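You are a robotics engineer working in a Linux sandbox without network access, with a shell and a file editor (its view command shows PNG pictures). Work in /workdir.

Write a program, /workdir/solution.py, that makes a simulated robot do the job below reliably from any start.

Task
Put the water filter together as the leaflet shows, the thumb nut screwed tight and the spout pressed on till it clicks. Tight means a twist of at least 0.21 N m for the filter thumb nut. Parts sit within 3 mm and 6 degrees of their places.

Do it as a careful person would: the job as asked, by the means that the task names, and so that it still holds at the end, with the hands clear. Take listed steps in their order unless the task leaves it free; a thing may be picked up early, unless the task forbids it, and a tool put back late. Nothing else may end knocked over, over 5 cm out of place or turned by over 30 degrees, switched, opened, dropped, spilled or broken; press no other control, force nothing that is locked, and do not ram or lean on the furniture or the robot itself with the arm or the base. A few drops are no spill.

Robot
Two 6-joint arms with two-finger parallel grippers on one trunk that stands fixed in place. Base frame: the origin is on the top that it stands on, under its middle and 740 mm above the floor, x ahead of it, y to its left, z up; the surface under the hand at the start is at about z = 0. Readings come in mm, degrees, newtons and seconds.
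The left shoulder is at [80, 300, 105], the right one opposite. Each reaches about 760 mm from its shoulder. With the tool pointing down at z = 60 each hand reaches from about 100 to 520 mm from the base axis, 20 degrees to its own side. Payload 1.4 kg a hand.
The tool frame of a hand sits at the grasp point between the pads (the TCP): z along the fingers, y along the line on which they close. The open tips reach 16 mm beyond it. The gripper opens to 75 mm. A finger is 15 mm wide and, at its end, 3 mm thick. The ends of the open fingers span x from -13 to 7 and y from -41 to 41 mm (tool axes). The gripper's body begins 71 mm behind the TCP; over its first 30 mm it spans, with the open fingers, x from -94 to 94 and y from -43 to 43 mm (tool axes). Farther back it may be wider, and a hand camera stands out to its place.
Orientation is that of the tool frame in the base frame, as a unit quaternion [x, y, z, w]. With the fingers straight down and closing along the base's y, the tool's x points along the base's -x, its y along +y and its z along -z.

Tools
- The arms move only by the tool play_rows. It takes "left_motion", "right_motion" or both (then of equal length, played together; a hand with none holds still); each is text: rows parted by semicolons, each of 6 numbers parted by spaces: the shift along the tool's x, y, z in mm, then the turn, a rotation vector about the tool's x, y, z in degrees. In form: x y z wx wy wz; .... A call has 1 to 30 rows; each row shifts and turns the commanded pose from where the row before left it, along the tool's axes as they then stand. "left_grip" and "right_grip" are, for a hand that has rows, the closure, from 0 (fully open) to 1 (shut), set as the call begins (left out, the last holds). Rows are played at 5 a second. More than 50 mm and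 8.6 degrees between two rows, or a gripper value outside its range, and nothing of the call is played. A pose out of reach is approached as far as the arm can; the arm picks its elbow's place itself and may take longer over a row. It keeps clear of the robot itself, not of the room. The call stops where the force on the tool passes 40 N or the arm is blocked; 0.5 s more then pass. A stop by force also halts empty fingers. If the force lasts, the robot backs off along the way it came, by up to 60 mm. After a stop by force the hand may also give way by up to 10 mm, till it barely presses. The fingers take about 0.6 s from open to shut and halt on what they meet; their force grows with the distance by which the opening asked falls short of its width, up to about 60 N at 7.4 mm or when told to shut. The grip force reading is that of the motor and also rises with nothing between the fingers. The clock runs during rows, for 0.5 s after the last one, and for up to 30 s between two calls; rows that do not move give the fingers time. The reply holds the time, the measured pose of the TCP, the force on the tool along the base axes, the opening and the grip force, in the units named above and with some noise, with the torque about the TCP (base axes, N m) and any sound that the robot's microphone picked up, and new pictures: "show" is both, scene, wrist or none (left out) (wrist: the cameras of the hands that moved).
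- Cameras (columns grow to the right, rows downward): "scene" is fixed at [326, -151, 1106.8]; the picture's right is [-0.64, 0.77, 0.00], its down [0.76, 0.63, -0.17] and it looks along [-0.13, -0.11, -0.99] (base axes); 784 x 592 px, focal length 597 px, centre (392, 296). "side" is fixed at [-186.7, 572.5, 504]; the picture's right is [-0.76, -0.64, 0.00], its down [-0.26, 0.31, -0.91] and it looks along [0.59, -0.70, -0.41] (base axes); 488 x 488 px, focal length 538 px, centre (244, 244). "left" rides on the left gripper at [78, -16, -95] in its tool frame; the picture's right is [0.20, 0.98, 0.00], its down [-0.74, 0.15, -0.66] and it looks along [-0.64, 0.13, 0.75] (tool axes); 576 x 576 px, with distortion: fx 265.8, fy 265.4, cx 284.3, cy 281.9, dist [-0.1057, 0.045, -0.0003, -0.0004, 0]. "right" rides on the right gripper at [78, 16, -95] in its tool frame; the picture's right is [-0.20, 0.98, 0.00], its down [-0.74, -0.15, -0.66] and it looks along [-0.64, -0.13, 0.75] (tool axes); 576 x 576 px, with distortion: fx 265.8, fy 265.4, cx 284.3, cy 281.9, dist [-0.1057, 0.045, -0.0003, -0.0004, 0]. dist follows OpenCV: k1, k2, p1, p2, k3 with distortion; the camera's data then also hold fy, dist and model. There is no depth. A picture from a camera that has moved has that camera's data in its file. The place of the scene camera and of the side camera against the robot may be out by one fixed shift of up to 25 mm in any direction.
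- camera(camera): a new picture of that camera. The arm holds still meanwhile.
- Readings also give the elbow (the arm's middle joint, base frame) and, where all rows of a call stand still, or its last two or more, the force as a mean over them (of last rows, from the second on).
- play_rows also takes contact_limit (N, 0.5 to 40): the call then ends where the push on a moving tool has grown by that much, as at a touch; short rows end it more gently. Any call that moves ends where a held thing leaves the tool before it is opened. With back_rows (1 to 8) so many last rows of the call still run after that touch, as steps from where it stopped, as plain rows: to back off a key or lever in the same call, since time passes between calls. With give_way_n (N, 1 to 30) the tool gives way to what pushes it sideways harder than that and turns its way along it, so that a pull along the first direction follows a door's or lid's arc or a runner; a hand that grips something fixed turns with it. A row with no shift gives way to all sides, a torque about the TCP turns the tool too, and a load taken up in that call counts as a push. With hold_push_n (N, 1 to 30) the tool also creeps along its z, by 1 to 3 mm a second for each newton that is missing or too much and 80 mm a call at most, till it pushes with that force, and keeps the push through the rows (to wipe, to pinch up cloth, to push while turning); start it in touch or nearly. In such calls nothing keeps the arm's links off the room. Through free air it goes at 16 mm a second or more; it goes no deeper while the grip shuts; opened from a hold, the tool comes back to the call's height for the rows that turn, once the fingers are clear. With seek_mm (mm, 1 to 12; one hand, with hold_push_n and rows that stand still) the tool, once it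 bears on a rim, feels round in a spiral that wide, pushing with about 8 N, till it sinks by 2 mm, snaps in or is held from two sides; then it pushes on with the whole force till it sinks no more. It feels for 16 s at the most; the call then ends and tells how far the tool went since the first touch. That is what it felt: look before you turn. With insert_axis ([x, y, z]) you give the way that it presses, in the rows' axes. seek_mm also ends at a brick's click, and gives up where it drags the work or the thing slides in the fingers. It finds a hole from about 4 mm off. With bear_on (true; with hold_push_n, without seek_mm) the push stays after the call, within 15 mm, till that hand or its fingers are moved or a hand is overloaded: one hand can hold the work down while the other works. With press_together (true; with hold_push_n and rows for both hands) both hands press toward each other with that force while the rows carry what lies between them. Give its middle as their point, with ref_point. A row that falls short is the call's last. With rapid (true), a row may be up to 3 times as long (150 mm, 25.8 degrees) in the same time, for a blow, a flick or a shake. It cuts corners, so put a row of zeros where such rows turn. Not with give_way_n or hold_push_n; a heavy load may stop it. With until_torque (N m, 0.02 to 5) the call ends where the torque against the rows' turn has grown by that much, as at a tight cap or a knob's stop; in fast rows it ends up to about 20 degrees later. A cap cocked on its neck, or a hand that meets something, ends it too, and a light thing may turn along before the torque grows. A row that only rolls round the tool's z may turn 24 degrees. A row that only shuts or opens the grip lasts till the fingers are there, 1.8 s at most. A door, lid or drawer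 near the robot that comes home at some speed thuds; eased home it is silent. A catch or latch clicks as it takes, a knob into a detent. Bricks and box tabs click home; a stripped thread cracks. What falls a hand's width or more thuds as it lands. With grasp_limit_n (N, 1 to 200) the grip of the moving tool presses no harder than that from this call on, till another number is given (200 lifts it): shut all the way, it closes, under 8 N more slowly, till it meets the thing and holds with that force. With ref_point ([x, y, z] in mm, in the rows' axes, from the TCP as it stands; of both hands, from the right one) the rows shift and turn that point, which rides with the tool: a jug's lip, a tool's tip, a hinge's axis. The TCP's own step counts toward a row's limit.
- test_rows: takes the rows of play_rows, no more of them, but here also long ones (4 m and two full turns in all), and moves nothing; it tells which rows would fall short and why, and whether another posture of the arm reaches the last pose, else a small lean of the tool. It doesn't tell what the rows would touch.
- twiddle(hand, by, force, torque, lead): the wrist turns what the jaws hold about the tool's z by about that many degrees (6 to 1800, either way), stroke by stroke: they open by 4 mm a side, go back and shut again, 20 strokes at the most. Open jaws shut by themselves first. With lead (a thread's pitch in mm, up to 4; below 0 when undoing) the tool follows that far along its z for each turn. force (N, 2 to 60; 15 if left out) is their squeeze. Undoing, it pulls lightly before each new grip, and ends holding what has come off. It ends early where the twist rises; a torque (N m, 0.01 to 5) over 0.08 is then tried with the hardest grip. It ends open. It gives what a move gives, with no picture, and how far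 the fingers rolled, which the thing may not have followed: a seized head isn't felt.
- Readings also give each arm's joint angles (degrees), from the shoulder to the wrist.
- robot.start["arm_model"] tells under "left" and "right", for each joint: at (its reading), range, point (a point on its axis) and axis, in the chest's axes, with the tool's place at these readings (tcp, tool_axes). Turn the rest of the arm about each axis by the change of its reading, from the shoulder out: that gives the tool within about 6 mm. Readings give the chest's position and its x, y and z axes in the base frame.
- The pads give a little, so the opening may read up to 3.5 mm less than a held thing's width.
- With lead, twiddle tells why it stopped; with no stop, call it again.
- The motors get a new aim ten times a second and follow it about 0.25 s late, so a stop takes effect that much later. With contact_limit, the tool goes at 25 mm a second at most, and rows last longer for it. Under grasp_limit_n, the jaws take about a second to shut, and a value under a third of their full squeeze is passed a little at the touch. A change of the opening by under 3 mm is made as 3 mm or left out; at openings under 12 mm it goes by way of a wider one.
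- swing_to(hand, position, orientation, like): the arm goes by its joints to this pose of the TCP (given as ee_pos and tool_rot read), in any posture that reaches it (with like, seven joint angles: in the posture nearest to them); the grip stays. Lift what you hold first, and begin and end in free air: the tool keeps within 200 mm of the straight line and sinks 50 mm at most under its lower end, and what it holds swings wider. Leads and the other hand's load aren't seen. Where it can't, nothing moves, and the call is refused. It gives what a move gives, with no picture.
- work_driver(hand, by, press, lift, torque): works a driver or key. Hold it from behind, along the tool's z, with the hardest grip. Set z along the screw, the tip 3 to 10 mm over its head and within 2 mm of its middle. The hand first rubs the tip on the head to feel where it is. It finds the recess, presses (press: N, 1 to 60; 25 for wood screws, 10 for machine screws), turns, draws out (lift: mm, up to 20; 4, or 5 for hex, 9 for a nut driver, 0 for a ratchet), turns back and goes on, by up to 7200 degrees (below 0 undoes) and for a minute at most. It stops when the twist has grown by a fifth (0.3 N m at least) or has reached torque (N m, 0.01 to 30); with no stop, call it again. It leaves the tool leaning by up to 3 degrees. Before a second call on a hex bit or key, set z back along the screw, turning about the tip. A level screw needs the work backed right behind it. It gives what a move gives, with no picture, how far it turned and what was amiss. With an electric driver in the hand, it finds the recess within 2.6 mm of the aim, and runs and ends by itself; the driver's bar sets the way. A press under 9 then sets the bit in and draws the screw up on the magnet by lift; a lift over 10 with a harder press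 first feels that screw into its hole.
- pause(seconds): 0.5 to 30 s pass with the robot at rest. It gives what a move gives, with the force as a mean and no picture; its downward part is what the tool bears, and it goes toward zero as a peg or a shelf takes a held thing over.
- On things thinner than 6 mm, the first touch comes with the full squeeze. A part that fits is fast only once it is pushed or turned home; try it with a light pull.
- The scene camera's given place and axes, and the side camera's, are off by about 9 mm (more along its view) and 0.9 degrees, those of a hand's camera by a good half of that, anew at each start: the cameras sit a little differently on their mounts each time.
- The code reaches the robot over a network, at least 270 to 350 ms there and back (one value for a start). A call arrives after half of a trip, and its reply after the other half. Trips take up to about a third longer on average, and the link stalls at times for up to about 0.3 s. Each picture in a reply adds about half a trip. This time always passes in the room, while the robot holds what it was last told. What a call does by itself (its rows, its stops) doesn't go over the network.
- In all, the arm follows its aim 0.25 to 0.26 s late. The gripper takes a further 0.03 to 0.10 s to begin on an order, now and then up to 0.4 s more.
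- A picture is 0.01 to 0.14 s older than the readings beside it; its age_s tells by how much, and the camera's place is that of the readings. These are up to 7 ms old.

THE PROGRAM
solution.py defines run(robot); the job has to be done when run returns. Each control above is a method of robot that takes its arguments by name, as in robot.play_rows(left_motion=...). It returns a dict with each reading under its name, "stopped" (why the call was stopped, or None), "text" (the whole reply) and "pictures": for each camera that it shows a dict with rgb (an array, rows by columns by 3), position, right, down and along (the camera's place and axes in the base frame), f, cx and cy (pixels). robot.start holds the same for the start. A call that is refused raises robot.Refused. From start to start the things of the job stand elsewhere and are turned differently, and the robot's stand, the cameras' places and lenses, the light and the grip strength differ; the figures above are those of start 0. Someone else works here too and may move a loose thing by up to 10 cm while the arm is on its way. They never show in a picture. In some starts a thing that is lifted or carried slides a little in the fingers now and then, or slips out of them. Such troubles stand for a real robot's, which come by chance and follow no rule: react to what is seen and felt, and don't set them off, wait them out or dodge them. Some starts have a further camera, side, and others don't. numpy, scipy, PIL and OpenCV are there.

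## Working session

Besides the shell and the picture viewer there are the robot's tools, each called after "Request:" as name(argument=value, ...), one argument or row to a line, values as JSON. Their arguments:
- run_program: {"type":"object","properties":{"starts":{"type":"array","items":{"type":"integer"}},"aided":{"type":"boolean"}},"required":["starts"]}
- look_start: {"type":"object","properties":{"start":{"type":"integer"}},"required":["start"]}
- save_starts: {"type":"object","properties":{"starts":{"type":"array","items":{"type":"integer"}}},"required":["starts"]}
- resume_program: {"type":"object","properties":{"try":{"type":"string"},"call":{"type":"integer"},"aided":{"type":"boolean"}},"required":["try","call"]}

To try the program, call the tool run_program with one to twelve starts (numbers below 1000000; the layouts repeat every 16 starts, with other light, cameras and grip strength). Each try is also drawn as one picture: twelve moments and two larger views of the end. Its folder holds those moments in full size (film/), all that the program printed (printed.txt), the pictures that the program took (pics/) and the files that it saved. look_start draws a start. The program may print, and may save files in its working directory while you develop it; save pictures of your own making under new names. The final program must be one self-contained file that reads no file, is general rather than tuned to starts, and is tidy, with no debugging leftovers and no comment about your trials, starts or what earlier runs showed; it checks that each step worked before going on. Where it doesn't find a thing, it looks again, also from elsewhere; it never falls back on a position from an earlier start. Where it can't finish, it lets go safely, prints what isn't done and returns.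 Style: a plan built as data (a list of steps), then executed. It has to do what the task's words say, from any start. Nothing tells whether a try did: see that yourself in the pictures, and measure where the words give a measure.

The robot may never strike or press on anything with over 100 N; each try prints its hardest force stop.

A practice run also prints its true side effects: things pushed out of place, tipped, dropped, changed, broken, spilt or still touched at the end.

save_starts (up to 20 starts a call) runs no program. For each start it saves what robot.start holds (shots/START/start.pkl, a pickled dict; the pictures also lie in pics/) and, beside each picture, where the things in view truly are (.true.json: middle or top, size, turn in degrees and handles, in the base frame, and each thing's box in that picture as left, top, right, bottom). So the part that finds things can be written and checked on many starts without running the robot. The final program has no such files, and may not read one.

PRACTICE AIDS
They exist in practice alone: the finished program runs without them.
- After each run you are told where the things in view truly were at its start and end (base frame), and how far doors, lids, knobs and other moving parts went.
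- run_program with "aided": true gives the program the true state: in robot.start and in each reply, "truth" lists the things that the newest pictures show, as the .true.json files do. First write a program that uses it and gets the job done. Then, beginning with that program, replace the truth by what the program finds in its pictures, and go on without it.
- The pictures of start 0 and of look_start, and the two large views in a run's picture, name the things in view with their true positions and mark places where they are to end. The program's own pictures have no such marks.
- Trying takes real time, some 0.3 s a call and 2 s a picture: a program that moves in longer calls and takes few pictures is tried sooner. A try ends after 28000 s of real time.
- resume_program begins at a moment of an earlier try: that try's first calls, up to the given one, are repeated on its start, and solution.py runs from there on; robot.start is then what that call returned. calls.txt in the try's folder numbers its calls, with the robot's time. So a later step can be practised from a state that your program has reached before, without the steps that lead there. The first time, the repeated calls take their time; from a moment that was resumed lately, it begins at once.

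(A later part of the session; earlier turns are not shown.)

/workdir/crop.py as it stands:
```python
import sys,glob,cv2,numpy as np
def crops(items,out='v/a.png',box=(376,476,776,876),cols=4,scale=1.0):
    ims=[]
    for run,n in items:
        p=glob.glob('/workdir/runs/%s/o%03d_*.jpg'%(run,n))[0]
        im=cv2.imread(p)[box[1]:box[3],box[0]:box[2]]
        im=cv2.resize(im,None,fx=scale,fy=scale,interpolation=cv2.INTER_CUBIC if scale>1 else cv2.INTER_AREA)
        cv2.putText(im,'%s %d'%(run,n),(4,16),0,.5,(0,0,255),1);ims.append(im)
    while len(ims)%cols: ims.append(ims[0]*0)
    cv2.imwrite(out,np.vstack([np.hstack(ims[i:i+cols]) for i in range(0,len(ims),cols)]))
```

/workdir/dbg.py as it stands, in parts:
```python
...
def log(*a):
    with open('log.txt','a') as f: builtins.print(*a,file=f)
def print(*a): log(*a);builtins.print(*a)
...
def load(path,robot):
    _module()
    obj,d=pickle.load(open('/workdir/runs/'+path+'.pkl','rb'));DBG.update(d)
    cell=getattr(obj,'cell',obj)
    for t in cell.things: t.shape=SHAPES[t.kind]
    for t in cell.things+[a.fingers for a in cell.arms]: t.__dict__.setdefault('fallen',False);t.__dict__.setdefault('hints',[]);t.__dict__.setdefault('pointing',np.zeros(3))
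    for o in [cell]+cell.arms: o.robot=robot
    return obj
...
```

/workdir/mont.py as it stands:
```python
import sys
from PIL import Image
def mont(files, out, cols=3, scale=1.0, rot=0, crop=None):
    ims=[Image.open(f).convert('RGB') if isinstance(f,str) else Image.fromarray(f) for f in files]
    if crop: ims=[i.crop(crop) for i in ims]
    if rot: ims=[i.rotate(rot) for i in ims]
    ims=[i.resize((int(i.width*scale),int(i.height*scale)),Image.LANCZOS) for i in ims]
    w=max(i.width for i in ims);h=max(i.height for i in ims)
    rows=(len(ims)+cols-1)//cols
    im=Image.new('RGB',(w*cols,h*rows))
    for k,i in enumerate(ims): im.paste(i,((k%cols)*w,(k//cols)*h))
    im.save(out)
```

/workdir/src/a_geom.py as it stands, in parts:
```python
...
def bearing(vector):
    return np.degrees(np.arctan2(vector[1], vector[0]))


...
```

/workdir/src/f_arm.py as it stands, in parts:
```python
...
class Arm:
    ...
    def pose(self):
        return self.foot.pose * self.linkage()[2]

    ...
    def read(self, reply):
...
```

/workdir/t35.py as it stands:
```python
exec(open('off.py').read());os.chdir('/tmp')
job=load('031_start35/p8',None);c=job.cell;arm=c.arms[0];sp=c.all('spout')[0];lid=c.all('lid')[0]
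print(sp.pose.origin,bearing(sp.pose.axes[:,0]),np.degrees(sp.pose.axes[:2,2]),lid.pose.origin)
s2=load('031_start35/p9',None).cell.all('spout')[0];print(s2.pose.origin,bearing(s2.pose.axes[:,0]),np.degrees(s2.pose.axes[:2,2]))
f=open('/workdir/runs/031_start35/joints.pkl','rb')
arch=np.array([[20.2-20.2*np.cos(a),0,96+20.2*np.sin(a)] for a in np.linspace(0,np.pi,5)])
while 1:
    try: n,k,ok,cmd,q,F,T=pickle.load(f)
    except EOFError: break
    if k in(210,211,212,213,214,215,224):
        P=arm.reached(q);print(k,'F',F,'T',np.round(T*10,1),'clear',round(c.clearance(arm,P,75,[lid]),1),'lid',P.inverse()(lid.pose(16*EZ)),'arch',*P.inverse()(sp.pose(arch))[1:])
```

View /workdir/v/a.png

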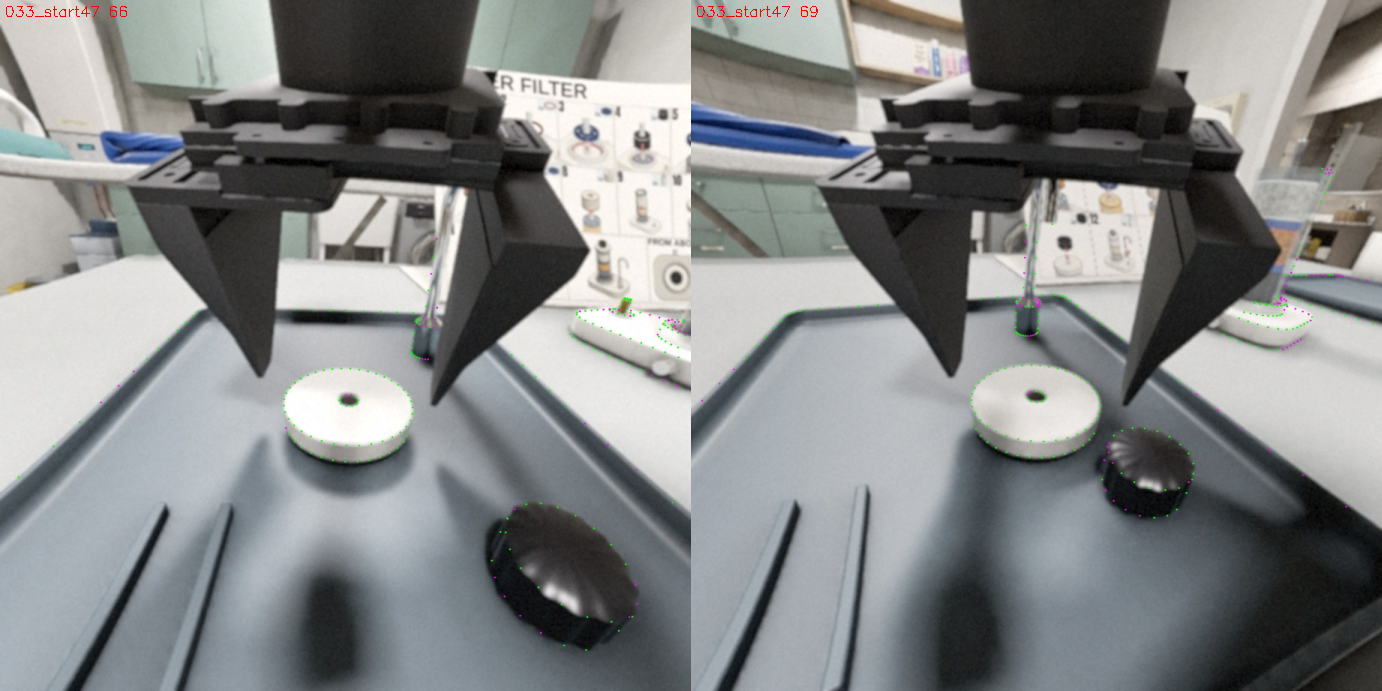

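```bash
cd /workdir && python3 t35.py; cat src/e_sight.py
```

```text
[393.6 338.4   5.9] -165.56940939386914 [ 0.5 -0.3] [302.4 378.7   6.3]
[393.6 338.2   5.8] -165.3352967197482 [ 0.8 -1.7]
210 F [-0.1  0.1  4.6] T [-0.2 -1.  -0.6] clear 0.4 lid [ 6.6  0.3 22.2] arch [-103.3  -54.6  -32.8] [-92.6 -56.3 -43.8] [-77.2 -57.8 -44. ] [-66.2 -58.2 -33.2]
211 F [-2.8 -1.6 10.8] T [-4.3 -7.1 -1.4] clear -1.9 lid [19.4  7.  10.5] arch [-96.1 -46.4 -33.5] [-86.3 -49.  -45.2] [-71.  -51.1 -46.4] [-59.2 -51.4 -36.5]
212 F [-7.4 -1.8 10. ] T [ -4.2 -10.6  -2.8] clear -3.1 lid [20.   8.8 10.7] arch [-94.5 -45.5 -34.6] [-84.5 -48.2 -46.1] [-69.2 -50.2 -47.1] [-57.5 -50.4 -36.9]
213 F [-1.7  1.1 10.5] T [-3.7 -7.6 -3.1] clear -1.9 lid [17.4 11.5 10.1] arch [-96.1 -45.9 -33.6] [-86.2 -48.4 -45.3] [-70.9 -50.  -46.4] [-59.1 -49.8 -36.4]
214 F [ 0.9 -1.   6.8] T [-0.8 -0.4 -0.7] clear -2.9 lid [14.   7.7 10.2] arch [-98.6 -49.2 -36.6] [-88.6 -51.1 -48.3] [-73.2 -52.5 -49.3] [-61.5 -52.6 -39.2]
215 F [-0.1 -1.4  6.6] T [-0.4  0.2 -0.7] clear -3.0 lid [14.8  6.2 10.3] arch [-98.1 -50.1 -36.5] [-88.2 -52.  -48.1] [-72.8 -53.4 -49.3] [-61.1 -53.6 -39.2]
224 F [2.7 0.5 2. ] T [-0.1  0.7  0.2] clear 0.5 lid [-3.2 -7.1  6.5] arch [-102.3  -75.8  -53.2] [-91.7 -74.5 -64.4] [-76.3 -73.1 -64.7] [-65.1 -72.5 -54. ]
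# ---------------------------------------------------------------- fitting shapes to pictures

def lying(shift, yaw=0.0, tilt=0.03):
    """The uncertainty of a thing that rests on a level surface."""
    return np.array([shift, shift, 0.1, tilt, tilt, yaw])


class Thing(Frame):
    def __init__(self, belief, kind, pose, spread, parent=None, shape=None):
        super().__init__(belief, pose, spread, parent)
        self.kind, self.shape = kind, shape or SHAPES[kind]
        self.match = self.shown = 0.0
        self.found = self.confirmed = self.doubted = self.fallen = False
        self.clues, self.hints, self.stray = [], [], 150.0
        self.pointing = np.zeros(3)

    def doubt(self, stray=150.0):
        """Note that it is not where it was, but probably within that distance."""
        if not self.doubted:
            self.clues, self.hints, self.stray = [], [], stray
        self.doubted = True

    def standing(self):
        """Whether it rests on the table or on other things, and is not in a hand."""
        return self.parent is None or isinstance(self.parent, Thing)

    def middle(self):
        return self.pose(self.shape.height / 2.0 * EZ)


class Outline:
    """The edge pieces of one thing that show in a view, and how they move with the belief."""

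    def __init__(self, view, thing, others):
        eye, pose = view.camera.pose, thing.pose
        points, facing = thing.shape.facing(pose.inverse()(eye.origin))
        points = pose(points)
        seen = eye.inverse()(points)
        free = facing & (seen[:, 2] > 15.0) & ((sample(view.open, view.project(seen)[None])[0] > 0.99) | (thing is view.in_front))
        for other in others:
            if free.any() and other.shape.tubes:
                back = other.pose.inverse()
                slack = -0.7 if other is thing or thing.parent is other or thing.parent is other.parent is not None else 2.0
                free[free] = ~other.shape.hides(back(eye.origin), back(points[free]), slack)
        self.thing, self.count, self.share = thing, free.sum(), free.sum() / max(facing.sum(), 1)
        if self.count:
            halves = thing.shape.pieces[free, 3:6] @ pose.axes.T @ eye.axes
            self.pixels, self.along, self.normals = view.trace(seen[free], halves)
            if thing.kind == "base" and np.linalg.norm(self.along, axis=1).sum() > 125.0:
                self.share = max(self.share, 0.3)
            slopes = np.stack([view.project(seen[free] + 0.01 * axis) - self.pixels for axis in eye.axes], -1) * 100.0
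            lever = (points[free] - pose.origin)[:, None]
            relative = thing.jacobian() - levered(view.camera.jacobian(), pose.origin - eye.origin)
            self.motion = np.concatenate([slopes, np.radians(np.cross(lever, slopes))], -1) @ relative


def outlines(view, things, others):
    found = [Outline(view, thing, others) for thing in things]
    return [outline for outline in found if outline.count >= 10]


def coat_factor(view, shape, pixels_of):
    """Between 0.25 and 1: how well the picture has the shape's colours at `pixels_of` its spots."""
    factor = 1.0
    for colour, spots in shape.coats:
        coat = sample(view.colours()[colour], pixels_of(spots)).mean(1)
        factor = factor * (0.25 + 0.75 * ramp(coat, 0.05, 0.65)) ** (1.0 / len(shape.coats))
    return factor


def rough_step(cover, view, lines):
    """A draw from the belief that lays some outlines onto the picture's edges, by sampling."""
    random = np.random.default_rng(len(lines))
    values, vectors = np.linalg.eigh(cover)
    root = vectors * np.sqrt(np.maximum(values, 0.0))
    picks = [random.permutation(line.count)[:max(120 // len(lines), 36)] for line in lines]
    motions = [line.motion[pick] @ root for line, pick in zip(lines, picks)]
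    across = np.vstack([np.einsum("ka,kan->kn", line.normals[pick], motion) for line, pick, motion in zip(lines, picks, motions)])
    _, sizes, ways = np.linalg.svd(across / np.sqrt(len(across)), False)
    if np.linalg.norm(sizes) < 0.7:
        return np.zeros(len(root))
    sizes, ways = sizes[sizes > 0.2][:7], ways[sizes > 0.2][:7]
    best, width = np.zeros((1, len(sizes))), np.full(len(sizes), 1.4)
    for blur in [b for b in (6.0, 6.0, 4.0, 3.0, 2.0) if b < 1.5 * np.linalg.norm(sizes)] + [1.4, 1.0, 0.7]:
        draws = np.vstack([best, best[random.integers(len(best), size=1500)] + random.normal(size=(1500, len(sizes))) * width])
        score = 0.0
        for line, pick, motion in zip(lines, picks, motions):
            shifts = (draws @ (motion @ ways.T).reshape(-1, len(sizes)).T).reshape(len(draws), -1, 2)
            support = view.edge_support(line.pixels[pick] + shifts, line.normals[pick], blur, line.thing.shape.gains).mean(1)
            if sizes[0] > 6.0:
                seen = view.camera.pose.inverse() * line.thing.pose
                support *= coat_factor(view, line.thing.shape, lambda spots: view.project(seen(spots)) + shifts.mean(1)[:, None])
            score = score + support / len(lines)
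        best = draws[np.argsort(0.004 * np.sum(draws ** 2, 1) - score)[:30]]
        width = np.minimum(0.7, (0.5 if blur < 6.0 else 0.8) * blur / sizes)
    return root @ ways.T @ best[0]


def refine(belief, view, things, others, prior, total, spreads):
    """Gauss-Newton on the edges, the belief being `total` away from its prior; gives both anew."""
    cover = prior
    for spread in spreads:
        rows, offsets, weights = [], [], []
        for line in outlines(view, things, others):
            offset, weight = view.nearest_edges(line.pixels, line.along, line.normals, spread, line.thing.shape.gains)
            line.thing.match = np.mean((np.abs(offset) < 1.2 * spread) * ramp(weight, 0.2, 0.6))
            rows.append(np.einsum("ka,kan->kn", line.normals, line.motion))
            offsets.append(offset)
            weights.append(weight / (line.thing.shape.fuzz ** 2 * (1.0 + line.count / 25.0)))
        if not rows:
            break
        rows, offsets, weights = np.vstack(rows), np.concatenate(offsets), np.concatenate(weights)
        step = np.zeros(len(total))
        for _ in range(3):
            weighted = rows.T * (weights / (1.0 + ((offsets - rows @ step) / (0.7 * spread)) ** 2))
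            cover = np.linalg.solve(np.eye(len(total)) + prior @ (weighted @ rows), prior)
            step = cover @ (weighted @ (offsets + rows @ total)) - total
        belief.shift(step)
        total = total + step
    view.eye = view.camera.pose
    return (cover + cover.T) / 2.0, total


def absorb(belief, view, things, others):
    """Match the things all together and the rest one by one; update the belief with those found."""
    prior, total, found = belief.cover.copy(), np.zeros(len(belief.cover)), []
    for thing in things:
        line = Outline(view, thing, others)
        thing.match, thing.found = 0.0, False
        near = np.linalg.norm(thing.pose(0.7 * thing.shape.height * EZ) - view.eye.origin) < 1.7 * view.focal[0]
        thing.shown = line.share * (near and line.count >= 16 and not (thing.fallen and thing.doubted))
    shown = sorted((thing for thing in things if thing.shown > 0.25), key=lambda thing: (thing.kind in FAINT, thing.kind == "tray", thing.shown < 0.7))
    trusted = [thing for thing in shown if thing.standing() and not thing.doubted and (thing.confirmed or thing.kind != "tray")]
    tries = [(trusted, 0.0)] + [([thing], 0.0) for thing in shown]
    tries += [([thing], 1.0) for thing in shown if thing.shown > 0.5 and not thing.parent]
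    for group, nudge in tries:
        lines = outlines(view, [thing for thing in group if not thing.found], others)
        if not lines:
            continue
        group, extra = [line.thing for line in lines], np.zeros(len(total))
        extra[group[0].slots] = (nudge * lying(4.0, 5.0 * group[0].shape.turned)) ** 2
        loose = belief.cover + np.diag(extra)
        step = rough_step(loose, view, lines)
        belief.shift(step)
        cover, step = refine(belief, view, group, others, loose, step, (1.6, 1.1, 0.8))
        good = [line.thing for line in lines if line.thing.match > line.thing.shape.least + 0.1 * nudge + max(5.0 / line.count - 0.15, 0.0)]
        if 2 * len(good) < len(group):
            belief.shift(-step)
            continue
        if len(good) < len(group):
            cover, step = refine(belief, view, good, others, loose, step, (1.0, 0.8))
        belief.cover, prior, total, found = cover, prior + np.diag(extra), total + step, found + good
        for thing in good:
            thing.found = True
    belief.cover, _ = refine(belief, view, found, others, prior, total, (1.0, 0.8))


def unexplained(view, things):
    """The same view with the things that are known left out."""
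    rest = copy(view)
    rest.open, rest.maps = view.open.copy(), {"colours": view.colours()}
    for thing in things:
        points = (view.eye.inverse() * thing.pose)(thing.shape.pieces[:, :3])
        if thing.kind == "tray":
            for point, pixel in zip(points, view.project(points)):
                if point[2] > 40.0:
                    cv2.circle(rest.open, pixel.astype(int), int(1.0 + 8.0 * view.focal[0] / np.linalg.norm(point)), 0.0, -1)
        elif thing.kind not in ("ribs", "spout") and points[:, 2].min() > 20.0:
            rest.block(points[(thing.shape.pieces[:, 2] < 40.0) | (thing.kind != "base")])
    return rest


def likeness(views, shape, axes, origins, blur, most):
    """How well some views show the shape at each of some places that lie close together.

    The lower, middle and upper third of the outline all have to show; `blur` is in mm.
    """
    support, room, count = np.zeros((3, len(origins), 3))
    for view in views:
        eye = view.eye
        back = eye.inverse()
        points, facing = shape.facing(axes.T @ (eye.origin - origins.mean(0)))
        pick = np.flatnonzero(facing)
        pick = pick[np.argsort(shape.pieces[pick, 2], kind="stable")][np.linspace(0, len(pick) - 1, most).astype(int)]
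        pixels, _, normals = view.trace(back(origins[:, None] + points[pick] @ axes.T), shape.pieces[pick, 3:6] @ axes.T @ eye.axes)
        width = 2.0 ** np.round(np.log2(np.clip(blur * view.focal[0] / np.linalg.norm(eye.origin - origins.mean(0)), 0.5, 8.0)))
        free = sample(view.open, pixels)
        coat = coat_factor(view, shape, lambda spots: view.project(back(origins[:, None] + spots @ axes.T)))
        support += ((view.edge_support(pixels, normals, width, shape.gains) * free).T * coat).T.reshape(len(origins), 3, -1).mean(2)
        room += free.reshape(len(origins), 3, -1).mean(2)
        count += 1.0
    return np.prod(np.maximum(support / np.maximum(room, 0.7 * count ** 0.7), 0.02), 1) ** (1.0 / 3.0)


def sightings(views, shape, posture, low, high, rest):
    """The best places (score, pose) for a shape in a posture between two corners, best first.

    `rest` turns points of the table into the places at which the thing could stand there.
    """
    def scores(origins, yaw, blur, most):
        pose = Pose(turn(EZ, yaw)) * posture
        return likeness(views, shape, pose.axes, origins + pose.origin, blur * step, most)

    span = shape.turns if posture is UPRIGHT else (360.0, 12.0 if shape.height > 50.0 else 30.0)
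    turns = np.arange(0.0, *span) if span else np.zeros(1)
    step = float(np.clip(shape.radius / 6.0, 3.0 if posture is UPRIGHT else 5.0, 12.0))
    tile = np.mgrid[:16, :16, :1].reshape(3, -1).T * step
    seeds = []
    for corner in np.mgrid[low[0]:high[0]:16 * step, low[1]:high[1]:16 * step].reshape(2, -1).T:
        origins = tile + at_height(corner, 0.0)
        origins = rest(origins[np.all(origins[:, :2] < high[:2], 1)])
        origins = origins[views[-1].shows(origins)]
        for yaw in turns if len(origins) else ():
            score = scores(origins, yaw, 0.4, 48)
            seeds += [(score[k], origins[k], yaw) for k in np.argsort(-score)[:3]]
    seeds.sort(key=lambda seed: -seed[0])
    tried, found = [], []
    for _, origin, yaw in seeds:
        if len(found) < 8 and all(np.linalg.norm(origin - o) > 2.5 * step or abs(wrap(yaw - y)) > 65.0 for o, y in tried):
            tried.append((origin, yaw))
            for share, blur, wide in ((0.5, 0.2, 2), (0.2, 0.08, 10), (0.08, 0.0, 2)):
                origins = origin + (np.mgrid[-2:3, -2:3, :1].reshape(3, -1).T * share * step)
                yaws = yaw + (np.arange(-wide, wide + 1) * share * span[1] if span else turns)
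                table = np.array([scores(origins, y, blur, 150) for y in yaws])
                i, k = np.unravel_index(np.argmax(table), table.shape)
                origin, yaw = origins[k], yaws[i]
            found.append((table.max(), Pose(turn(EZ, yaw), origin) * posture))
    return sorted(found, key=lambda pair: -pair[0])
```

```bash
cd /workdir && python3 - <<'EOF'
import re,glob,numpy as np
A=[]
for f in glob.glob('runs/03[0-3]*/log.txt')+glob.glob('runs/029*/log.txt'):
    step=''
    L=open(f).read().split('\n')
    for i,l in enumerate(L):
        if l.startswith('== step'): step=l[8:40]
        m=re.match(r'\s+at \[(.*)\]',l)
        if m:
            v=np.array(m.group(1).split(),float);A.append((np.linalg.norm(v[:3]),f[5:-8],step,v,L[i+1][:14]))
A.sort(key=lambda a:-a[0])
print(len(A))
for a in A[:14]: print('%.1f'%a[0],*a[1:])
EOF
cat src/b_belief.py src/c_view.py
```

```text
475
23.0 031_start35 9 fit the lid call 206 t 569 cpu [16.9 -8.4 13.2 -2.9 -5.1 -1.6]    gap 0.0
14.6 033_start47 9 fit the lid call 206 t 554 cpu [ 8.9 -6.1  9.8 -2.  -2.2 -3.2]    gap 0.0
9.3 033_start119 2 fit the first strainer disc ca [-2.4  5.9  6.8 -1.1 -0.3  0.6]    gap 42.8
5.4 033_start47 14 press the spout on call 416 t [-4.1 -2.6 -2.4  2.4  0.2 -6.9]    gap 7.1
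5.3 029_start13 13 set the spout on its nipple c [ 0.1 -0.3  5.3 -0.3  0.2  1.4]    gap 7.0
5.0 031_start33 13 set the spout on its nipple c [ 1.4  1.8  4.4  0.2  1.3 -5.2]    gap 7.0
4.8 031_start33 8 fit the sleeve call 163 t 445  [ 0.5  0.6  4.7 -0.9  0.8 -0.5]    gap 55.6
4.0 029_start13 10 set the thumb nut on the rod  [-1.  -3.5 -1.7  0.7 -0.4  0.2]    gap 30.7
3.9 031_start35 7 fit the mineral cartridge call [-1.3  2.2 -2.9  0.8  0.8  0.5]    gap 43.7
3.3 029_start13 8 fit the sleeve call 184 t 480  [ 0.3 -0.4  3.3 -0.4  0.5  1.9]    gap 55.7
3.3 033_start111 9 fit the lid call 198 t 536 cpu [ 3.1  0.6  1.   0.5  0.4 17.1]    gap 57.7
3.1 033_start20 13 set the spout on its nipple c [-1.4 -1.5 -2.3 -1.   0.6 -1. ]    gap 7.0
2.8 031_start35 6 fit the third strainer disc ca [  2.4   0.9   1.   -1.1   0.6 -10.9]    gap 43.3
2.4 031_start37 8 fit the sleeve call 164 t 446  [-0.3 -0.6 -2.3  0.9 -0.3 -1.1]    gap 55.4
# ---------------------------------------------------------------- what is known, and how well

class Belief:
    """The joint covariance of everything that the pictures refine: arms, cameras and things."""

    def __init__(self):
        self.members = []
        self.cover = np.zeros((0, 0))

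    def join(self, member, spread):
        member.slots = len(self.cover) + np.arange(len(spread))
        self.members.append(member)
        self.cover = block_diag(self.cover, np.diag(np.square(spread)))

    def shift(self, step):
        for member in self.members:
            member.shift(step[member.slots])

    def loosen(self, slots, spread, keep=1.0):
        factor = np.ones(len(self.cover))
        factor[slots] = keep
        self.cover *= np.outer(factor, factor)
        self.cover[slots, slots] += np.square(spread)


def levered(jacobian, lever):
    """The Jacobian of a point that rides on a frame, `lever` away from its origin."""
    return np.vstack([jacobian[:3] + np.radians(np.cross(jacobian[3:].T, lever).T), jacobian[3:]])


class Frame:
    """An uncertain placement, in the room or riding on a parent."""

    def __init__(self, belief, local, spread, parent=None):
        self.belief, self.local, self.parent = belief, local, parent
        belief.join(self, spread)

    @property
    def pose(self):
        return self.parent.pose * self.local if self.parent else self.local

    def shift(self, step):
        self.local = self.local.nudged(step)

    def put(self, pose, spread, parent=None):
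        self.local, self.parent = parent.pose.inverse() * pose if parent else pose, parent
        self.belief.loosen(self.slots, spread, keep=0.0)

    def loosen(self, spread, pivot=None):
        """Allow for a further shift, and a turn about a pivot (in the parent's axes)."""
        root = levered(np.diag(spread), np.zeros(3) if pivot is None else self.local.origin - pivot)
        self.belief.cover[np.ix_(self.slots, self.slots)] += root @ root.T

    def jacobian(self):
        """Shift and turn of the frame, in the room's axes, for each entry of the belief."""
        result, axes = np.zeros((6, len(self.belief.cover))), np.eye(3)
        if self.parent:
            axes = self.parent.pose.axes
            result = levered(self.parent.jacobian(), axes @ self.local.origin)
        result[:, self.slots] = block_diag(axes, axes)
        return result


# ---------------------------------------------------------------- pictures

TONES = np.array([[0.3, 0.5, 0.2], [0.8, -0.8, 0.0], [0.35, 0.35, -0.7]], np.float32)


def told_pose(picture):
    u, _, v = np.linalg.svd(np.array([picture["right"], picture["down"], picture["along"]], float).T)
    return Pose(u @ v, picture["position"])


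def sample(image, pixels):
    """Values of an image at an array of (column, row) pairs with two leading axes."""
    return cv2.remap(image, pixels.astype(np.float32), None, cv2.INTER_LINEAR, borderMode=cv2.BORDER_REPLICATE)


def ramp(value, low, high):
    return np.clip((value - low) / (high - low), 0.0, 1.0)


class View:
    """A picture with its lens, prepared for measuring edges and colours."""

    def __init__(self, picture, camera):
        self.rgb, self.camera, self.eye = np.asarray(picture["rgb"]), camera, camera.pose
        self.focal = np.array([picture["f"], picture.get("fy", picture["f"])], float)
        self.centre = np.array([picture["cx"], picture["cy"]], float) - 0.5
        self.radial = np.array(picture.get("dist", [0.0, 0.0])[:2], float)
        self.smooth = cv2.GaussianBlur(self.rgb.astype(np.float32), (0, 0), 0.7)
        self.tones = cv2.transform(np.sqrt(self.smooth + 8.0) * 16.0, TONES)
        self.open = np.pad(np.ones(np.array(self.rgb.shape[:2]) - 8, np.float32), 4)
        self.maps, self.in_front = {}, None

    def project(self, points):
        """Pixels of points given in the camera's axes."""
        flat = points[..., :2] / np.maximum(points[..., 2:], 1.0)
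        r2 = np.minimum(flat[..., :1] ** 2 + flat[..., 1:] ** 2, 4.0)
        return flat * (1 + self.radial[0] * r2 + self.radial[1] * r2 ** 2) * self.focal + self.centre

    def shows(self, points):
        """Which points of the room lie in the picture; for a hand's camera only the near ones count."""
        seen = self.eye.inverse()(points)
        pixels = self.project(seen)
        return ((seen[:, 2] > 40.0) & (np.linalg.norm(seen, axis=1) < (610.0 if self.camera.parent else np.inf))
                & np.all((pixels > 0.0) & (pixels < self.open.shape[::-1]), 1))

    def trace(self, points, halves):
        """Pixels, half lengths (as vectors) and normals of edge pieces given in the camera's axes."""
        pixels = self.project(points)
        along = (self.project(points + 0.1 * halves) - pixels) * 10.0
        return pixels, along, along[..., ::-1] * [1.0, -1.0] / (np.linalg.norm(along, axis=-1, keepdims=True) + 1e-9)

    def block(self, points):
        """Leave out of all measuring what lies behind the hull of these points (camera's axes)."""
        hull = cv2.convexHull(np.clip(self.project(points), -3000, 3000).astype(np.int32))
        cv2.fillConvexPoly(self.open, hull, 0.0)
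        cv2.polylines(self.open, [hull], True, 0.0, 6)

    def nearest_edges(self, pixels, along, normals, spread, gains):
        """For each piece, the offset of the likeliest edge along its normal and a weight for it."""
        reach = np.ceil(2.5 * spread + 2.0)
        offsets = np.arange(-reach, reach + 0.01, 0.5)
        line = pixels[:, None] + offsets[:, None] * normals[:, None]
        profile = sum(sample(self.smooth, line + k * along[:, None]) for k in np.linspace(-0.8, 0.8, 5)) / 5.0 + 8.0
        profile = (5.3 * profile ** 1.5 / profile.mean(1, keepdims=True)) @ TONES.T * gains
        strength = np.linalg.norm(profile[:, 2:] - profile[:, :-2], axis=-1)
        before, here, after = strength[:, :-2], strength[:, 1:-1], strength[:, 2:]
        peak = (here > before) & (here >= after)
        place = offsets[2:-2] + 0.25 * (before - after) / np.minimum(before - 2 * here + after, -1e-6) * peak
        clear = np.maximum(here ** 2 - 2.0 * sample(self.slopes(gains)[1], pixels[:, None]), 0.0)
        odds = peak * clear / (clear + 16.0) * (1 + here / 30.0) * np.exp(-0.5 * (place / spread) ** 2)
        pick = np.arange(len(pixels)), np.argmax(odds, 1)
        return place[pick], odds[pick] / (odds.sum(1) + 0.15)

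    def slopes(self, gains):
        """Maps of the edges' doubled direction, and of the grain: the energy of slopes that follow no edge."""
        if gains not in self.maps:
            smooth = cv2.GaussianBlur(self.tones, (0, 0), 0.5) * np.float32(gains)
            dx, dy = (cv2.Sobel(smooth, cv2.CV_32F, *d, scale=0.125) for d in ((1, 0), (0, 1)))
            tensor = np.dstack([np.sum(dx * dx - dy * dy, -1), np.sum(2 * dx * dy, -1), np.sum(dx * dx + dy * dy, -1)])
            a, b, energy = cv2.split(cv2.GaussianBlur(tensor, (0, 0), 3.0))
            grain = cv2.erode(energy - np.hypot(a, b), np.ones((9, 9), np.uint8))
            self.maps[gains] = tensor[..., :2] * (self.open / (tensor[..., 2] + 12.0))[..., None], grain
        return self.maps[gains]

    def edge_support(self, pixels, normals, blur, gains):
        """Up to 1 for each piece: how clearly an edge with that normal runs through it."""
        if (gains, blur) not in self.maps:
            self.maps[gains, blur] = cv2.GaussianBlur(self.slopes(gains)[0], (0, 0), blur) * np.hypot(1.0, blur / 2.0)
        field = sample(self.maps[gains, blur], pixels)
        nx, ny = normals[..., 0], normals[..., 1]
        return np.clip(field[..., 0] * (nx * nx - ny * ny) + field[..., 1] * 2 * nx * ny, -0.1, 1.0)

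    def colours(self):
        """For each colour name, a map of how well the pixels answer to it."""
        if "colours" not in self.maps:
            pixels = self.smooth[::6, ::6].reshape(-1, 3)
            light = pixels.mean(1)
            plain = (np.ptp(pixels, axis=1) < 0.25 * light) & (light > np.median(light))
            grey = np.median(pixels[plain], axis=0) if plain.any() else np.full(3, 170.0)
            hue, rich, value = cv2.split(cv2.cvtColor((self.smooth + 5.0) / grey.astype(np.float32), cv2.COLOR_RGB2HSV))
            dull = ramp(rich, 0.6, 0.4)
            self.maps["colours"] = {
                "red": ramp(np.abs(wrap(hue)), 22, 12) * ramp(rich, 0.25, 0.45),
                "orange": ramp(np.abs(hue - 30), 20, 13) * ramp(rich, 0.3, 0.5),
                "blue": ramp(np.abs(hue - 218), 30, 18) * ramp(rich, 0.3, 0.5),
                "white": ramp(value, 0.8, 1.1) * ramp(rich, 0.3, 0.2),
                "black": ramp(value, 0.55, 0.3) * dull,
                "slate": ramp(value, 0.9, 0.7) * ramp(value, 0.1, 0.2) * dull * ramp(np.abs(hue - 205), 70, 45)}
        return self.maps["colours"]
```

```bash
cd /workdir && python3 -c "
from crop import *
crops([('033_start119',14),('033_start119',18),('033_start119',38),('033_start45',58),('033_start45',61),('033_start46',8)],box=(276,376,876,976),cols=3,scale=.8)"; grep -A22 "== step 2" runs/033_start119/log.txt | cut -c1-150
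```

```text
== step 2 fit the first strainer disc call 47 t 159 cpu 19
   choose disc [-5.5 -2.2 -0.4  2.4 -4.6  1.   2.1  2.8]
   spotted tray 0.43 [ 328.3 -240.7   -0. ] 89
   spotted disc 0.77 [ 268.7 -175.     6. ] 0
   look 14 c51 r jump [ 1.   1.1  2.3 -0.1 -0.  -0. ] TR9 mi10 re10 ca9 di10 DI5 di9
   spotted disc 0.76 [ 268.8 -175.1    6. ] 0
   look 15 c52 r jump [-0.   0.1  0.2 -0.   0.1  0. ] tr9 mi10 re10 ca9 di10 DI5 di10
fit the first strainer disc: the disc is not where it was
   choose disc [ 8.   7.5  6.8  4.5 -5.2  7.5  6.8  4. ]
   spotted disc 0.78 [ 261.6 -178.4    6. ] -0
   look 16 c59 l jump [ 2.   0.6  0.1 -0.1 -0.1  0. ] tr9 mi9 re10 ca8 di10 DI5
   look 17 c60 l jump [-0.  0.  0. -0.  0. -0.] tr9 mi9 re10 ca9 di10 di5
   look 18 c62 l jump [ 0.4  0.2  0.4  0.  -0.1  0.1] tr8 mi9 re10 di10 di7
   at [-2.4  5.9  6.8 -1.1 -0.3  0.6]
   gap 42.8
   look 19 c68 l jump [ 0.   0.2 -0.6  0.1  0.   0. ] tr8 mi9 re10 di10 di6 di10
   slid? True 0.59 -> 0.59 [-1.7 -0.2  2.7 -0.  -2.1  0. ]
   in hand [ 0.1  0.   7.4 -0.5 -3.5  1.2] [-3.8  7.1]
   look 20 c70 l jump [0.1 0.3 0.1 0.  0.  0.1] ba8 mi10 ri8 di6
   slid? True 0.59 -> 0.90 [ 4.4  0.5 -6.9 -0.3  3.1  0.1]
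   to 172.0 c71 [ -0.6   0.4 171.6] sd [0.8 0.4 0.6] tilt [0.2 0.7] F [ 4.6 -0.4  3.3]
   look 21 c72 l jump [-0.2 -0.2 -0.1  0.   0.  -0.1] ba8 mi10 ri8 di10 di10
   to settled c73 [ -0.4   0.  169.5] sd [0.5 0.3 0.5] tilt [1.4 0.8] F [-2.1 -0.7 -0.3]
```

View /workdir/v/a.png

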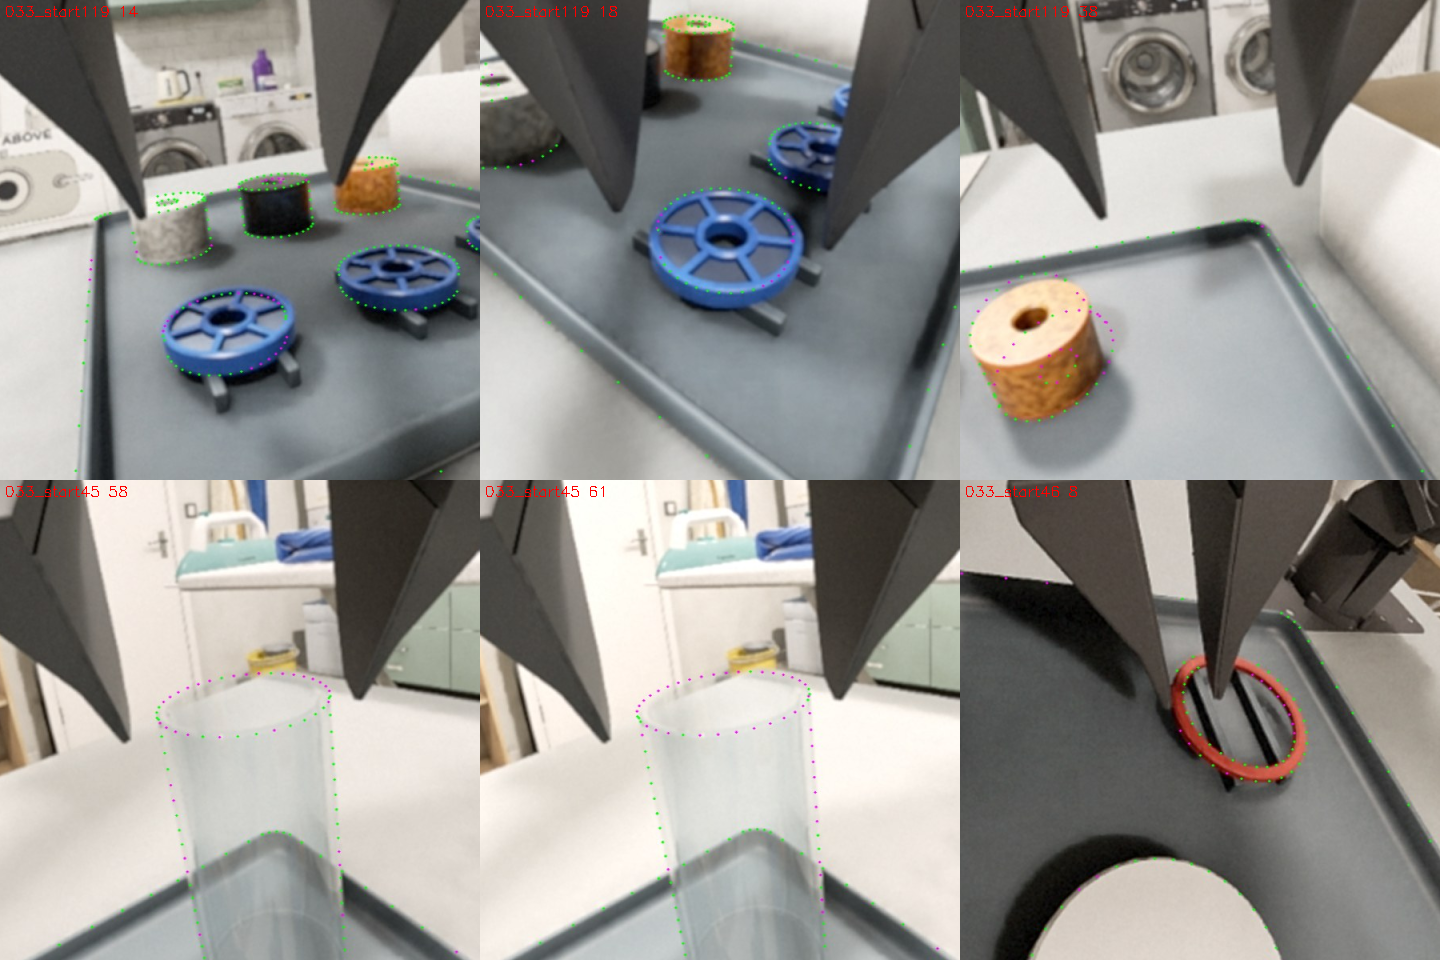

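```bash
cd /workdir && cat off.py; cat > t39.py <<'EOF'
exec(open('off.py').read());os.chdir('/tmp')
for p in ('p1','p2','p4','p5'):
    job=load('033_start119/'+p,None);c=job.cell
    print(p,[(t.kind[:4],t.pose.origin.round(0).tolist(),round(bearing(t.pose.axes[:,0]))) for t in c.things if t.pose.origin[1]<-100 and t.kind!='base'])
job=load('033_start46/p0',None);c=job.cell
print([(t.kind[:4],t.pose.origin.round(1).tolist(),round(bearing(t.pose.axes[:,0]))) for t in c.things if t.kind in('ring','ribs')])
EOF
python3 t39.py; grep -n "spotted\|est-true" runs/033_start119/log.txt | cut -c1-150 | tail -12;  grep -B1 -A3 "== step 5" runs/033_start119/log.txt | cut -c1-150
```

```text
# offline access to the dev build:  from off import *
import runpy,glob,sys
_src=''.join(open(f).read() for f in sorted(glob.glob('/workdir/src/*.py')))+open('/workdir/dbg.py').read()
_n=__name__;__name__='<run_path>';exec(_src);__name__=_n;del print
from mont import mont
p1 [('tray', [348.0, -263.0, -0.0], 180), ('mine', [377.0, -174.0, 6.0], 0), ('resi', [376.0, -310.0, 6.0], 0), ('carb', [377.0, -242.0, 6.0], 0), ('disc', [258.0, -241.0, 13.0], 0), ('disc', [258.0, -185.0, 6.0], 0), ('disc', [257.0, -309.0, 13.0], 0), ('ribs', [436.0, -292.0, -0.0], 180), ('ribs', [435.0, -360.0, -0.0], 180), ('ribs', [436.0, -225.0, -0.0], 180)]
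p2 [('tray', [328.0, -242.0, -0.0], 90), ('mine', [378.0, -175.0, 6.0], 0), ('resi', [377.0, -311.0, 6.0], 0), ('carb', [377.0, -243.0, 6.0], 0), ('disc', [258.0, -243.0, 14.0], 0), ('disc', [258.0, -310.0, 13.0], 0), ('ribs', [300.0, -330.0, -0.0], 90), ('ribs', [232.0, -330.0, -0.0], 90), ('ribs', [367.0, -331.0, -0.0], 90)]
p4 [('tray', [328.0, -242.0, -1.0], 90), ('mine', [378.0, -175.0, 6.0], 0), ('resi', [377.0, -311.0, 6.0], 0), ('disc', [257.0, -310.0, 13.0], 0), ('ribs', [300.0, -330.0, -1.0], 90), ('ribs', [233.0, -330.0, -1.0], 90), ('ribs', [368.0, -330.0, -1.0], 90)]
p5 [('tray', [328.0, -242.0, -0.0], 90), ('mine', [378.0, -175.0, 6.0], 0), ('disc', [258.0, -310.0, 14.0], 0), ('ribs', [300.0, -330.0, -1.0], 90), ('ribs', [232.0, -330.0, -0.0], 90), ('ribs', [367.0, -330.0, -1.0], 90)]
[('ring', [155.7, 159.4, 13.0], 0), ('ribs', [155.8, 160.6, -0.2], 85), ('ribs', [214.4, -487.6, 0.0], 90), ('ribs', [214.5, -419.5, -0.0], 90), ('ribs', [214.4, -555.3, 0.0], 90)]
14:   spotted sleeve 0.68 [405.  421.8   6. ] 0
17:   spotted spout 0.39 [387.3 309.4   6. ] 174
23:   est-true 
33:   spotted tray 0.50 [ 348.8 -263.5   -0. ] 180
34:   spotted disc 0.49 [ 258.1 -183.1    6. ] 0
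47:   spotted tray 0.43 [ 328.3 -240.7   -0. ] 89
48:   spotted disc 0.77 [ 268.7 -175.     6. ] 0
50:   spotted disc 0.76 [ 268.8 -175.1    6. ] 0
54:   spotted disc 0.78 [ 261.6 -178.4    6. ] -0
114:   spotted resin cartridge 0.37 [ 401.2 -237.8   26. ] 123
116:   spotted resin cartridge 0.37 [ 401.1 -237.9   26. ] 123
119:   spotted resin cartridge 0.95 [ 392.6 -242.6    6. ] 0
saved p4 at call 125
== step 5 fit the resin cartridge call 125 t 365 cpu 30
   choose resin cartridge [-16.8 -16.8 -16.8 -16.8 -16.6   7.5   7.    6.5]
   spotted resin cartridge 0.37 [ 401.2 -237.8   26. ] 123
   look 38 c128 r jump [ 0.3 -0.4  0.4 -0.1 -0.1 -0.1] tr10 mi8 RE5
```

```bash
cd /workdir && sed -n 1,44p runs/033_start119/log.txt | cut -c1-150; echo; for f in runs/03[13]_*/log.txt; do awk -v f=$f '/== step 1 /{s=1} s&&/spotted/{printf "%s:%s(%s) ", substr(f,6,12),$2,$3~/cart/?$4:$3} END{print ""}' $f; done | grep .
```

```text
== step 0 find the parts call 0 t 0 cpu 0
   spotted tray 0.82 [312.2 381.8  -0. ] 84
   spotted base 0.75 [265.2  86.1  -0. ] 78
   spotted tray 0.59 [ 353.5 -265.1    0. ] 0
   spotted mineral cartridge 0.98 [ 383.4 -167.3    6. ] 0
   spotted resin cartridge 0.97 [ 383.7 -302.6    6. ] 0
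   spotted lid 0.96 [311.6 382.3   6. ] 0
   spotted ring 0.83 [243.1 445.5  13. ] -0
   spotted carbon cartridge 0.80 [ 382.7 -234.5    6. ] 0
   spotted nut 0.73 [231.2 336.7   6. ] -0
   spotted disc 0.69 [ 264.2 -235.2   13. ] -0
   spotted disc 0.65 [ 265.3 -169.8   13. ] -0
   spotted disc 0.62 [ 264.8 -301.5   13. ] -0
   spotted sleeve 0.68 [405.  421.8   6. ] 0
   look 0 c7 l jump [ 7.7 -4.   4.2 -1.8 -3.   1.4] tr9 li9 ri9
   look 1 c10 l jump [ 0.7 -0.1  0.5 -0.1  0.1  0. ] tr9 li9 ri10 nu9 sl7
   spotted spout 0.39 [387.3 309.4   6. ] 174
   look 2 c13 l jump [ 0.8 -0.3 -0.4  0.1  0.1 -0.1] tr9 ba8 li9 ri10 nu7 sl8
   look 3 c17 r jump [ 1.7 -2.1 -1.3 -0.4  0.4 -1.5] TR4 mi9 re10 ca9 di10 di9 di10
   look 4 c19 r jump [-0.9 -2.   2.5 -0.4 -0.3 -0.2] ba7 tr6 mi9 re10 ca8 di9 di8 di10
   look 5 c22 r jump [ 0.6 -0.  -0.1 -0.2 -0.  -0.1] TR5 mi8 re9 ca8 di10 di10
   look 6 c25 r jump [-1.6 -0.6 -2.5 -0.7 -0.2  0. ] ba8 sp7
   est-true 
saved p0 at call 25
== step 1 fit the seal ring call 25 t 98 cpu 15
   choose ring [  6.3   6.9   5.5   5.7   4.8   3.9 -17.4 -17.4 -17.4 -17.4 -17.4 -17.4]
   look 7 c29 l jump [0.1 0.6 0.5 0.3 0.1 0.1] tr9 ri9 nu8
   look 8 c31 l jump [-0.9 -0.1 -0.1  0.   0.  -0. ] tr10 ri10 nu8
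   at [ 1.4  0.1  0.1 -0.1 -0.2  6.1]
   gap 4.8
   look 9 c35 l jump [ 0.1 -0.1  0.3  0.   0.   0.1] tr9 li9 ri10 nu8
   in hand [-0.6 -0.  -1.3 -2.5 -2.3  4.4] [-1.3 -1.9]
   spotted tray 0.50 [ 348.8 -263.5   -0. ] 180
   spotted disc 0.49 [ 258.1 -183.1    6. ] 0
   look 10 c38 l jump [ 0.3  1.   0.8 -0.3  0.1 -0. ] ba8 ri10 DI5
   to 172.0 c39 [ -0.4   0.3 171.5] sd [0.8 0.5 0.8] tilt [0.3 0.4] F [1.3 0.  2.3]
   look 11 c40 l jump [-0.3 -0.4 -0.1  0.   0.  -0.1] ba8 mi10 ri10 DI4
   to 155.0 c41 [ -0.5   0.3 153.5] sd [0.8 0.4 0.7] tilt [1.1 0.2] F [1.2 0.6 2.3]
   look 12 c42 l jump [-0.1 -0.2 -0.1  0.  -0.   0. ] ba8 mi10 ri10 di6
   to 124.0 c43 [  0.5   0.1 124.2] sd [0.8 0.4 0.8] tilt [-0.  -0.5] F [ 3.3 -0.7  2.2]
   to 39.5 c44 [-0.  -0.9 40.3] sd [1.  0.5 0.8] tilt [-0.2  0.1] F [-0.4 -1.6  2.2]
   look 13 c47 l jump [ 0.1  0.7 -0.2  0.1  0.   0.1] ba8 ri8
   seat True 0.75 [-1.  -0.1 21.7]
saved p1 at call 47

031_start32/:resin(0.90) 
031_start35/:lid(0.95) 
031_start39/:disc(0.57) 
031_start40/:ring(0.81) 
031_start42/:nut(0.82) 031_start42/:nut(0.82) 
033_start119:tray(0.50) 033_start119:disc(0.49) 033_start119:tray(0.43) 033_start119:disc(0.77) 033_start119:disc(0.76) 033_start119:disc(0.78) 033_start119:resin(0.37) 033_start119:resin(0.37) 033_start119:resin(0.95) 
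033_start46/:ring(0.96) 033_start46/:mineral(0.90) 
033_start47/:lid(0.97) 
```

```bash
cd /workdir && ls runs/033_start119/pics | head -8; cat t36.py; cat replay.py | head -50; python3 -c "
import cv2,glob,numpy as np
a=cv2.imread(sorted(glob.glob('runs/033_start119/pics/*scene.png'))[-1])
b=cv2.resize(cv2.imread(glob.glob('runs/033_start119/o005*')[0]),(592,592),interpolation=cv2.INTER_AREA)
cv2.imwrite('v/a.png',np.hstack([a,b]))"
```

```text
000_left.json
000_left.png
000_right.json
000_right.png
000_scene.json
000_scene.png
000_side.json
000_side.png
exec(open('off.py').read());import json
os.chdir('/tmp');S=[]
def note(*a): S.append(a)
class R:
    def camera(s,camera): return s.start
for n in sys.argv[1:]:
    r=R();r.start=pickle.load(open(f'/workdir/shots/{n}/start.pkl','rb'));S.clear()
    T=json.load(open(f'/workdir/shots/{n}/pics/000_scene.true.json'));DBG['truth']=T if isinstance(T,list) else T['things']
    t0=time.time();c=Cell(r);c.overview();out=[]
    for t,s in zip(c.things,S):
        tt=truth_of(t)
        e=np.linalg.norm(t.pose.origin-truth_pose(tt).origin) if tt else 999
        y=abs(wrap((bearing(t.pose.axes[:,0])-tt['yaw'])*(2 if t.kind=='tray' else 1))) if tt and t.shape.turned else 0
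        bad=e>50 or y>12
        if t.kind in ON_TABLE or bad: out.append('%s%s'%(t.kind[:2],s[2][1:])+('!!(%.0f,%.0f)'%(e,y) if bad else ''))
    p=r.start['pictures']['scene'];builtins.print(n,'f%.0f z%.0f'%(p['f'],p['position'][2]),' '.join(out),'| unseen',' '.join(t.kind[:3] for t in c.unseen if t.kind not in FAINT))
from off import *
import json,re
from PIL import Image
class Tape:
    def __init__(s,d):
        n=int(d.split('start')[-1]);s.start=pickle.load(open(d+'/start.pkl' if os.path.exists(d+'/start.pkl') else f'/workdir/shots/{n}/start.pkl','rb'));s.d=d;s.looks=set(map(int,re.findall(r'look \d+ c(\d+)',open(d+'/log.txt').read())))
        fh=open(d+'/joints.pkl','rb');s.J={}
        while True:
            try: r=pickle.load(fh);s.J[r[1]]=r
            except EOFError: break
        s.pics=[f for f in sorted(glob.glob(d+'/pics/*.png')) if '/000_' not in f]
        s.kinds=[l.split()[-1] for l in open(d+'/calls.txt') if l.strip()]
        s.truth=pickle.load(open(sorted(glob.glob(d+'/v*.pkl'))[-1],'rb'))[-1]
    def pic(s,f):
        j=json.load(open(f[:-4]+'.json'));k=f[:-4].split('_')[-1];p=dict(s.start['pictures'][k]);p['rgb']=np.array(Image.open(f).convert('RGB'));return p
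    def camera(s,camera): return {'pictures':{'scene':s.now}}
    def events(s,cell):
        pics=list(s.pics);last={}
        for c,kind in enumerate(s.kinds,1):
            if kind=='camera':
                s.now=s.pic(pics.pop(0));yield None
            else:
                name,_,ok,cmd,q,F,T=s.J[c];arm=[a for a in cell.arms if a.name==name][0];p=Kinematics.forward(q)
                rep={name+'_tool_rot':Rotation.from_matrix(p.axes).as_quat(),name+'_ee_pos':p.origin+arm.stand,name+'_finger_gap':75.,name+'_ft_force':F,name+'_torque':T}
                look=c in s.looks
                if look: rep['pictures']={name:s.pic(pics.pop(0))}
                arm.moved(rep)
                if look: yield arm
def play(d,limit=99,hook=None):
    global log
    T=Tape('/workdir/runs/'+d);DBG.update(n=0,truth=T.truth);os.chdir('/tmp')
    Arm.send=lambda *a,**k:True
    cell=Cell(T)
    for k,arm in enumerate(T.events(cell)):
        if hook: hook(cell,arm,k)
        cell.look(arm) if arm else cell.overview()
        if k+1>=limit: break
    return cell
```

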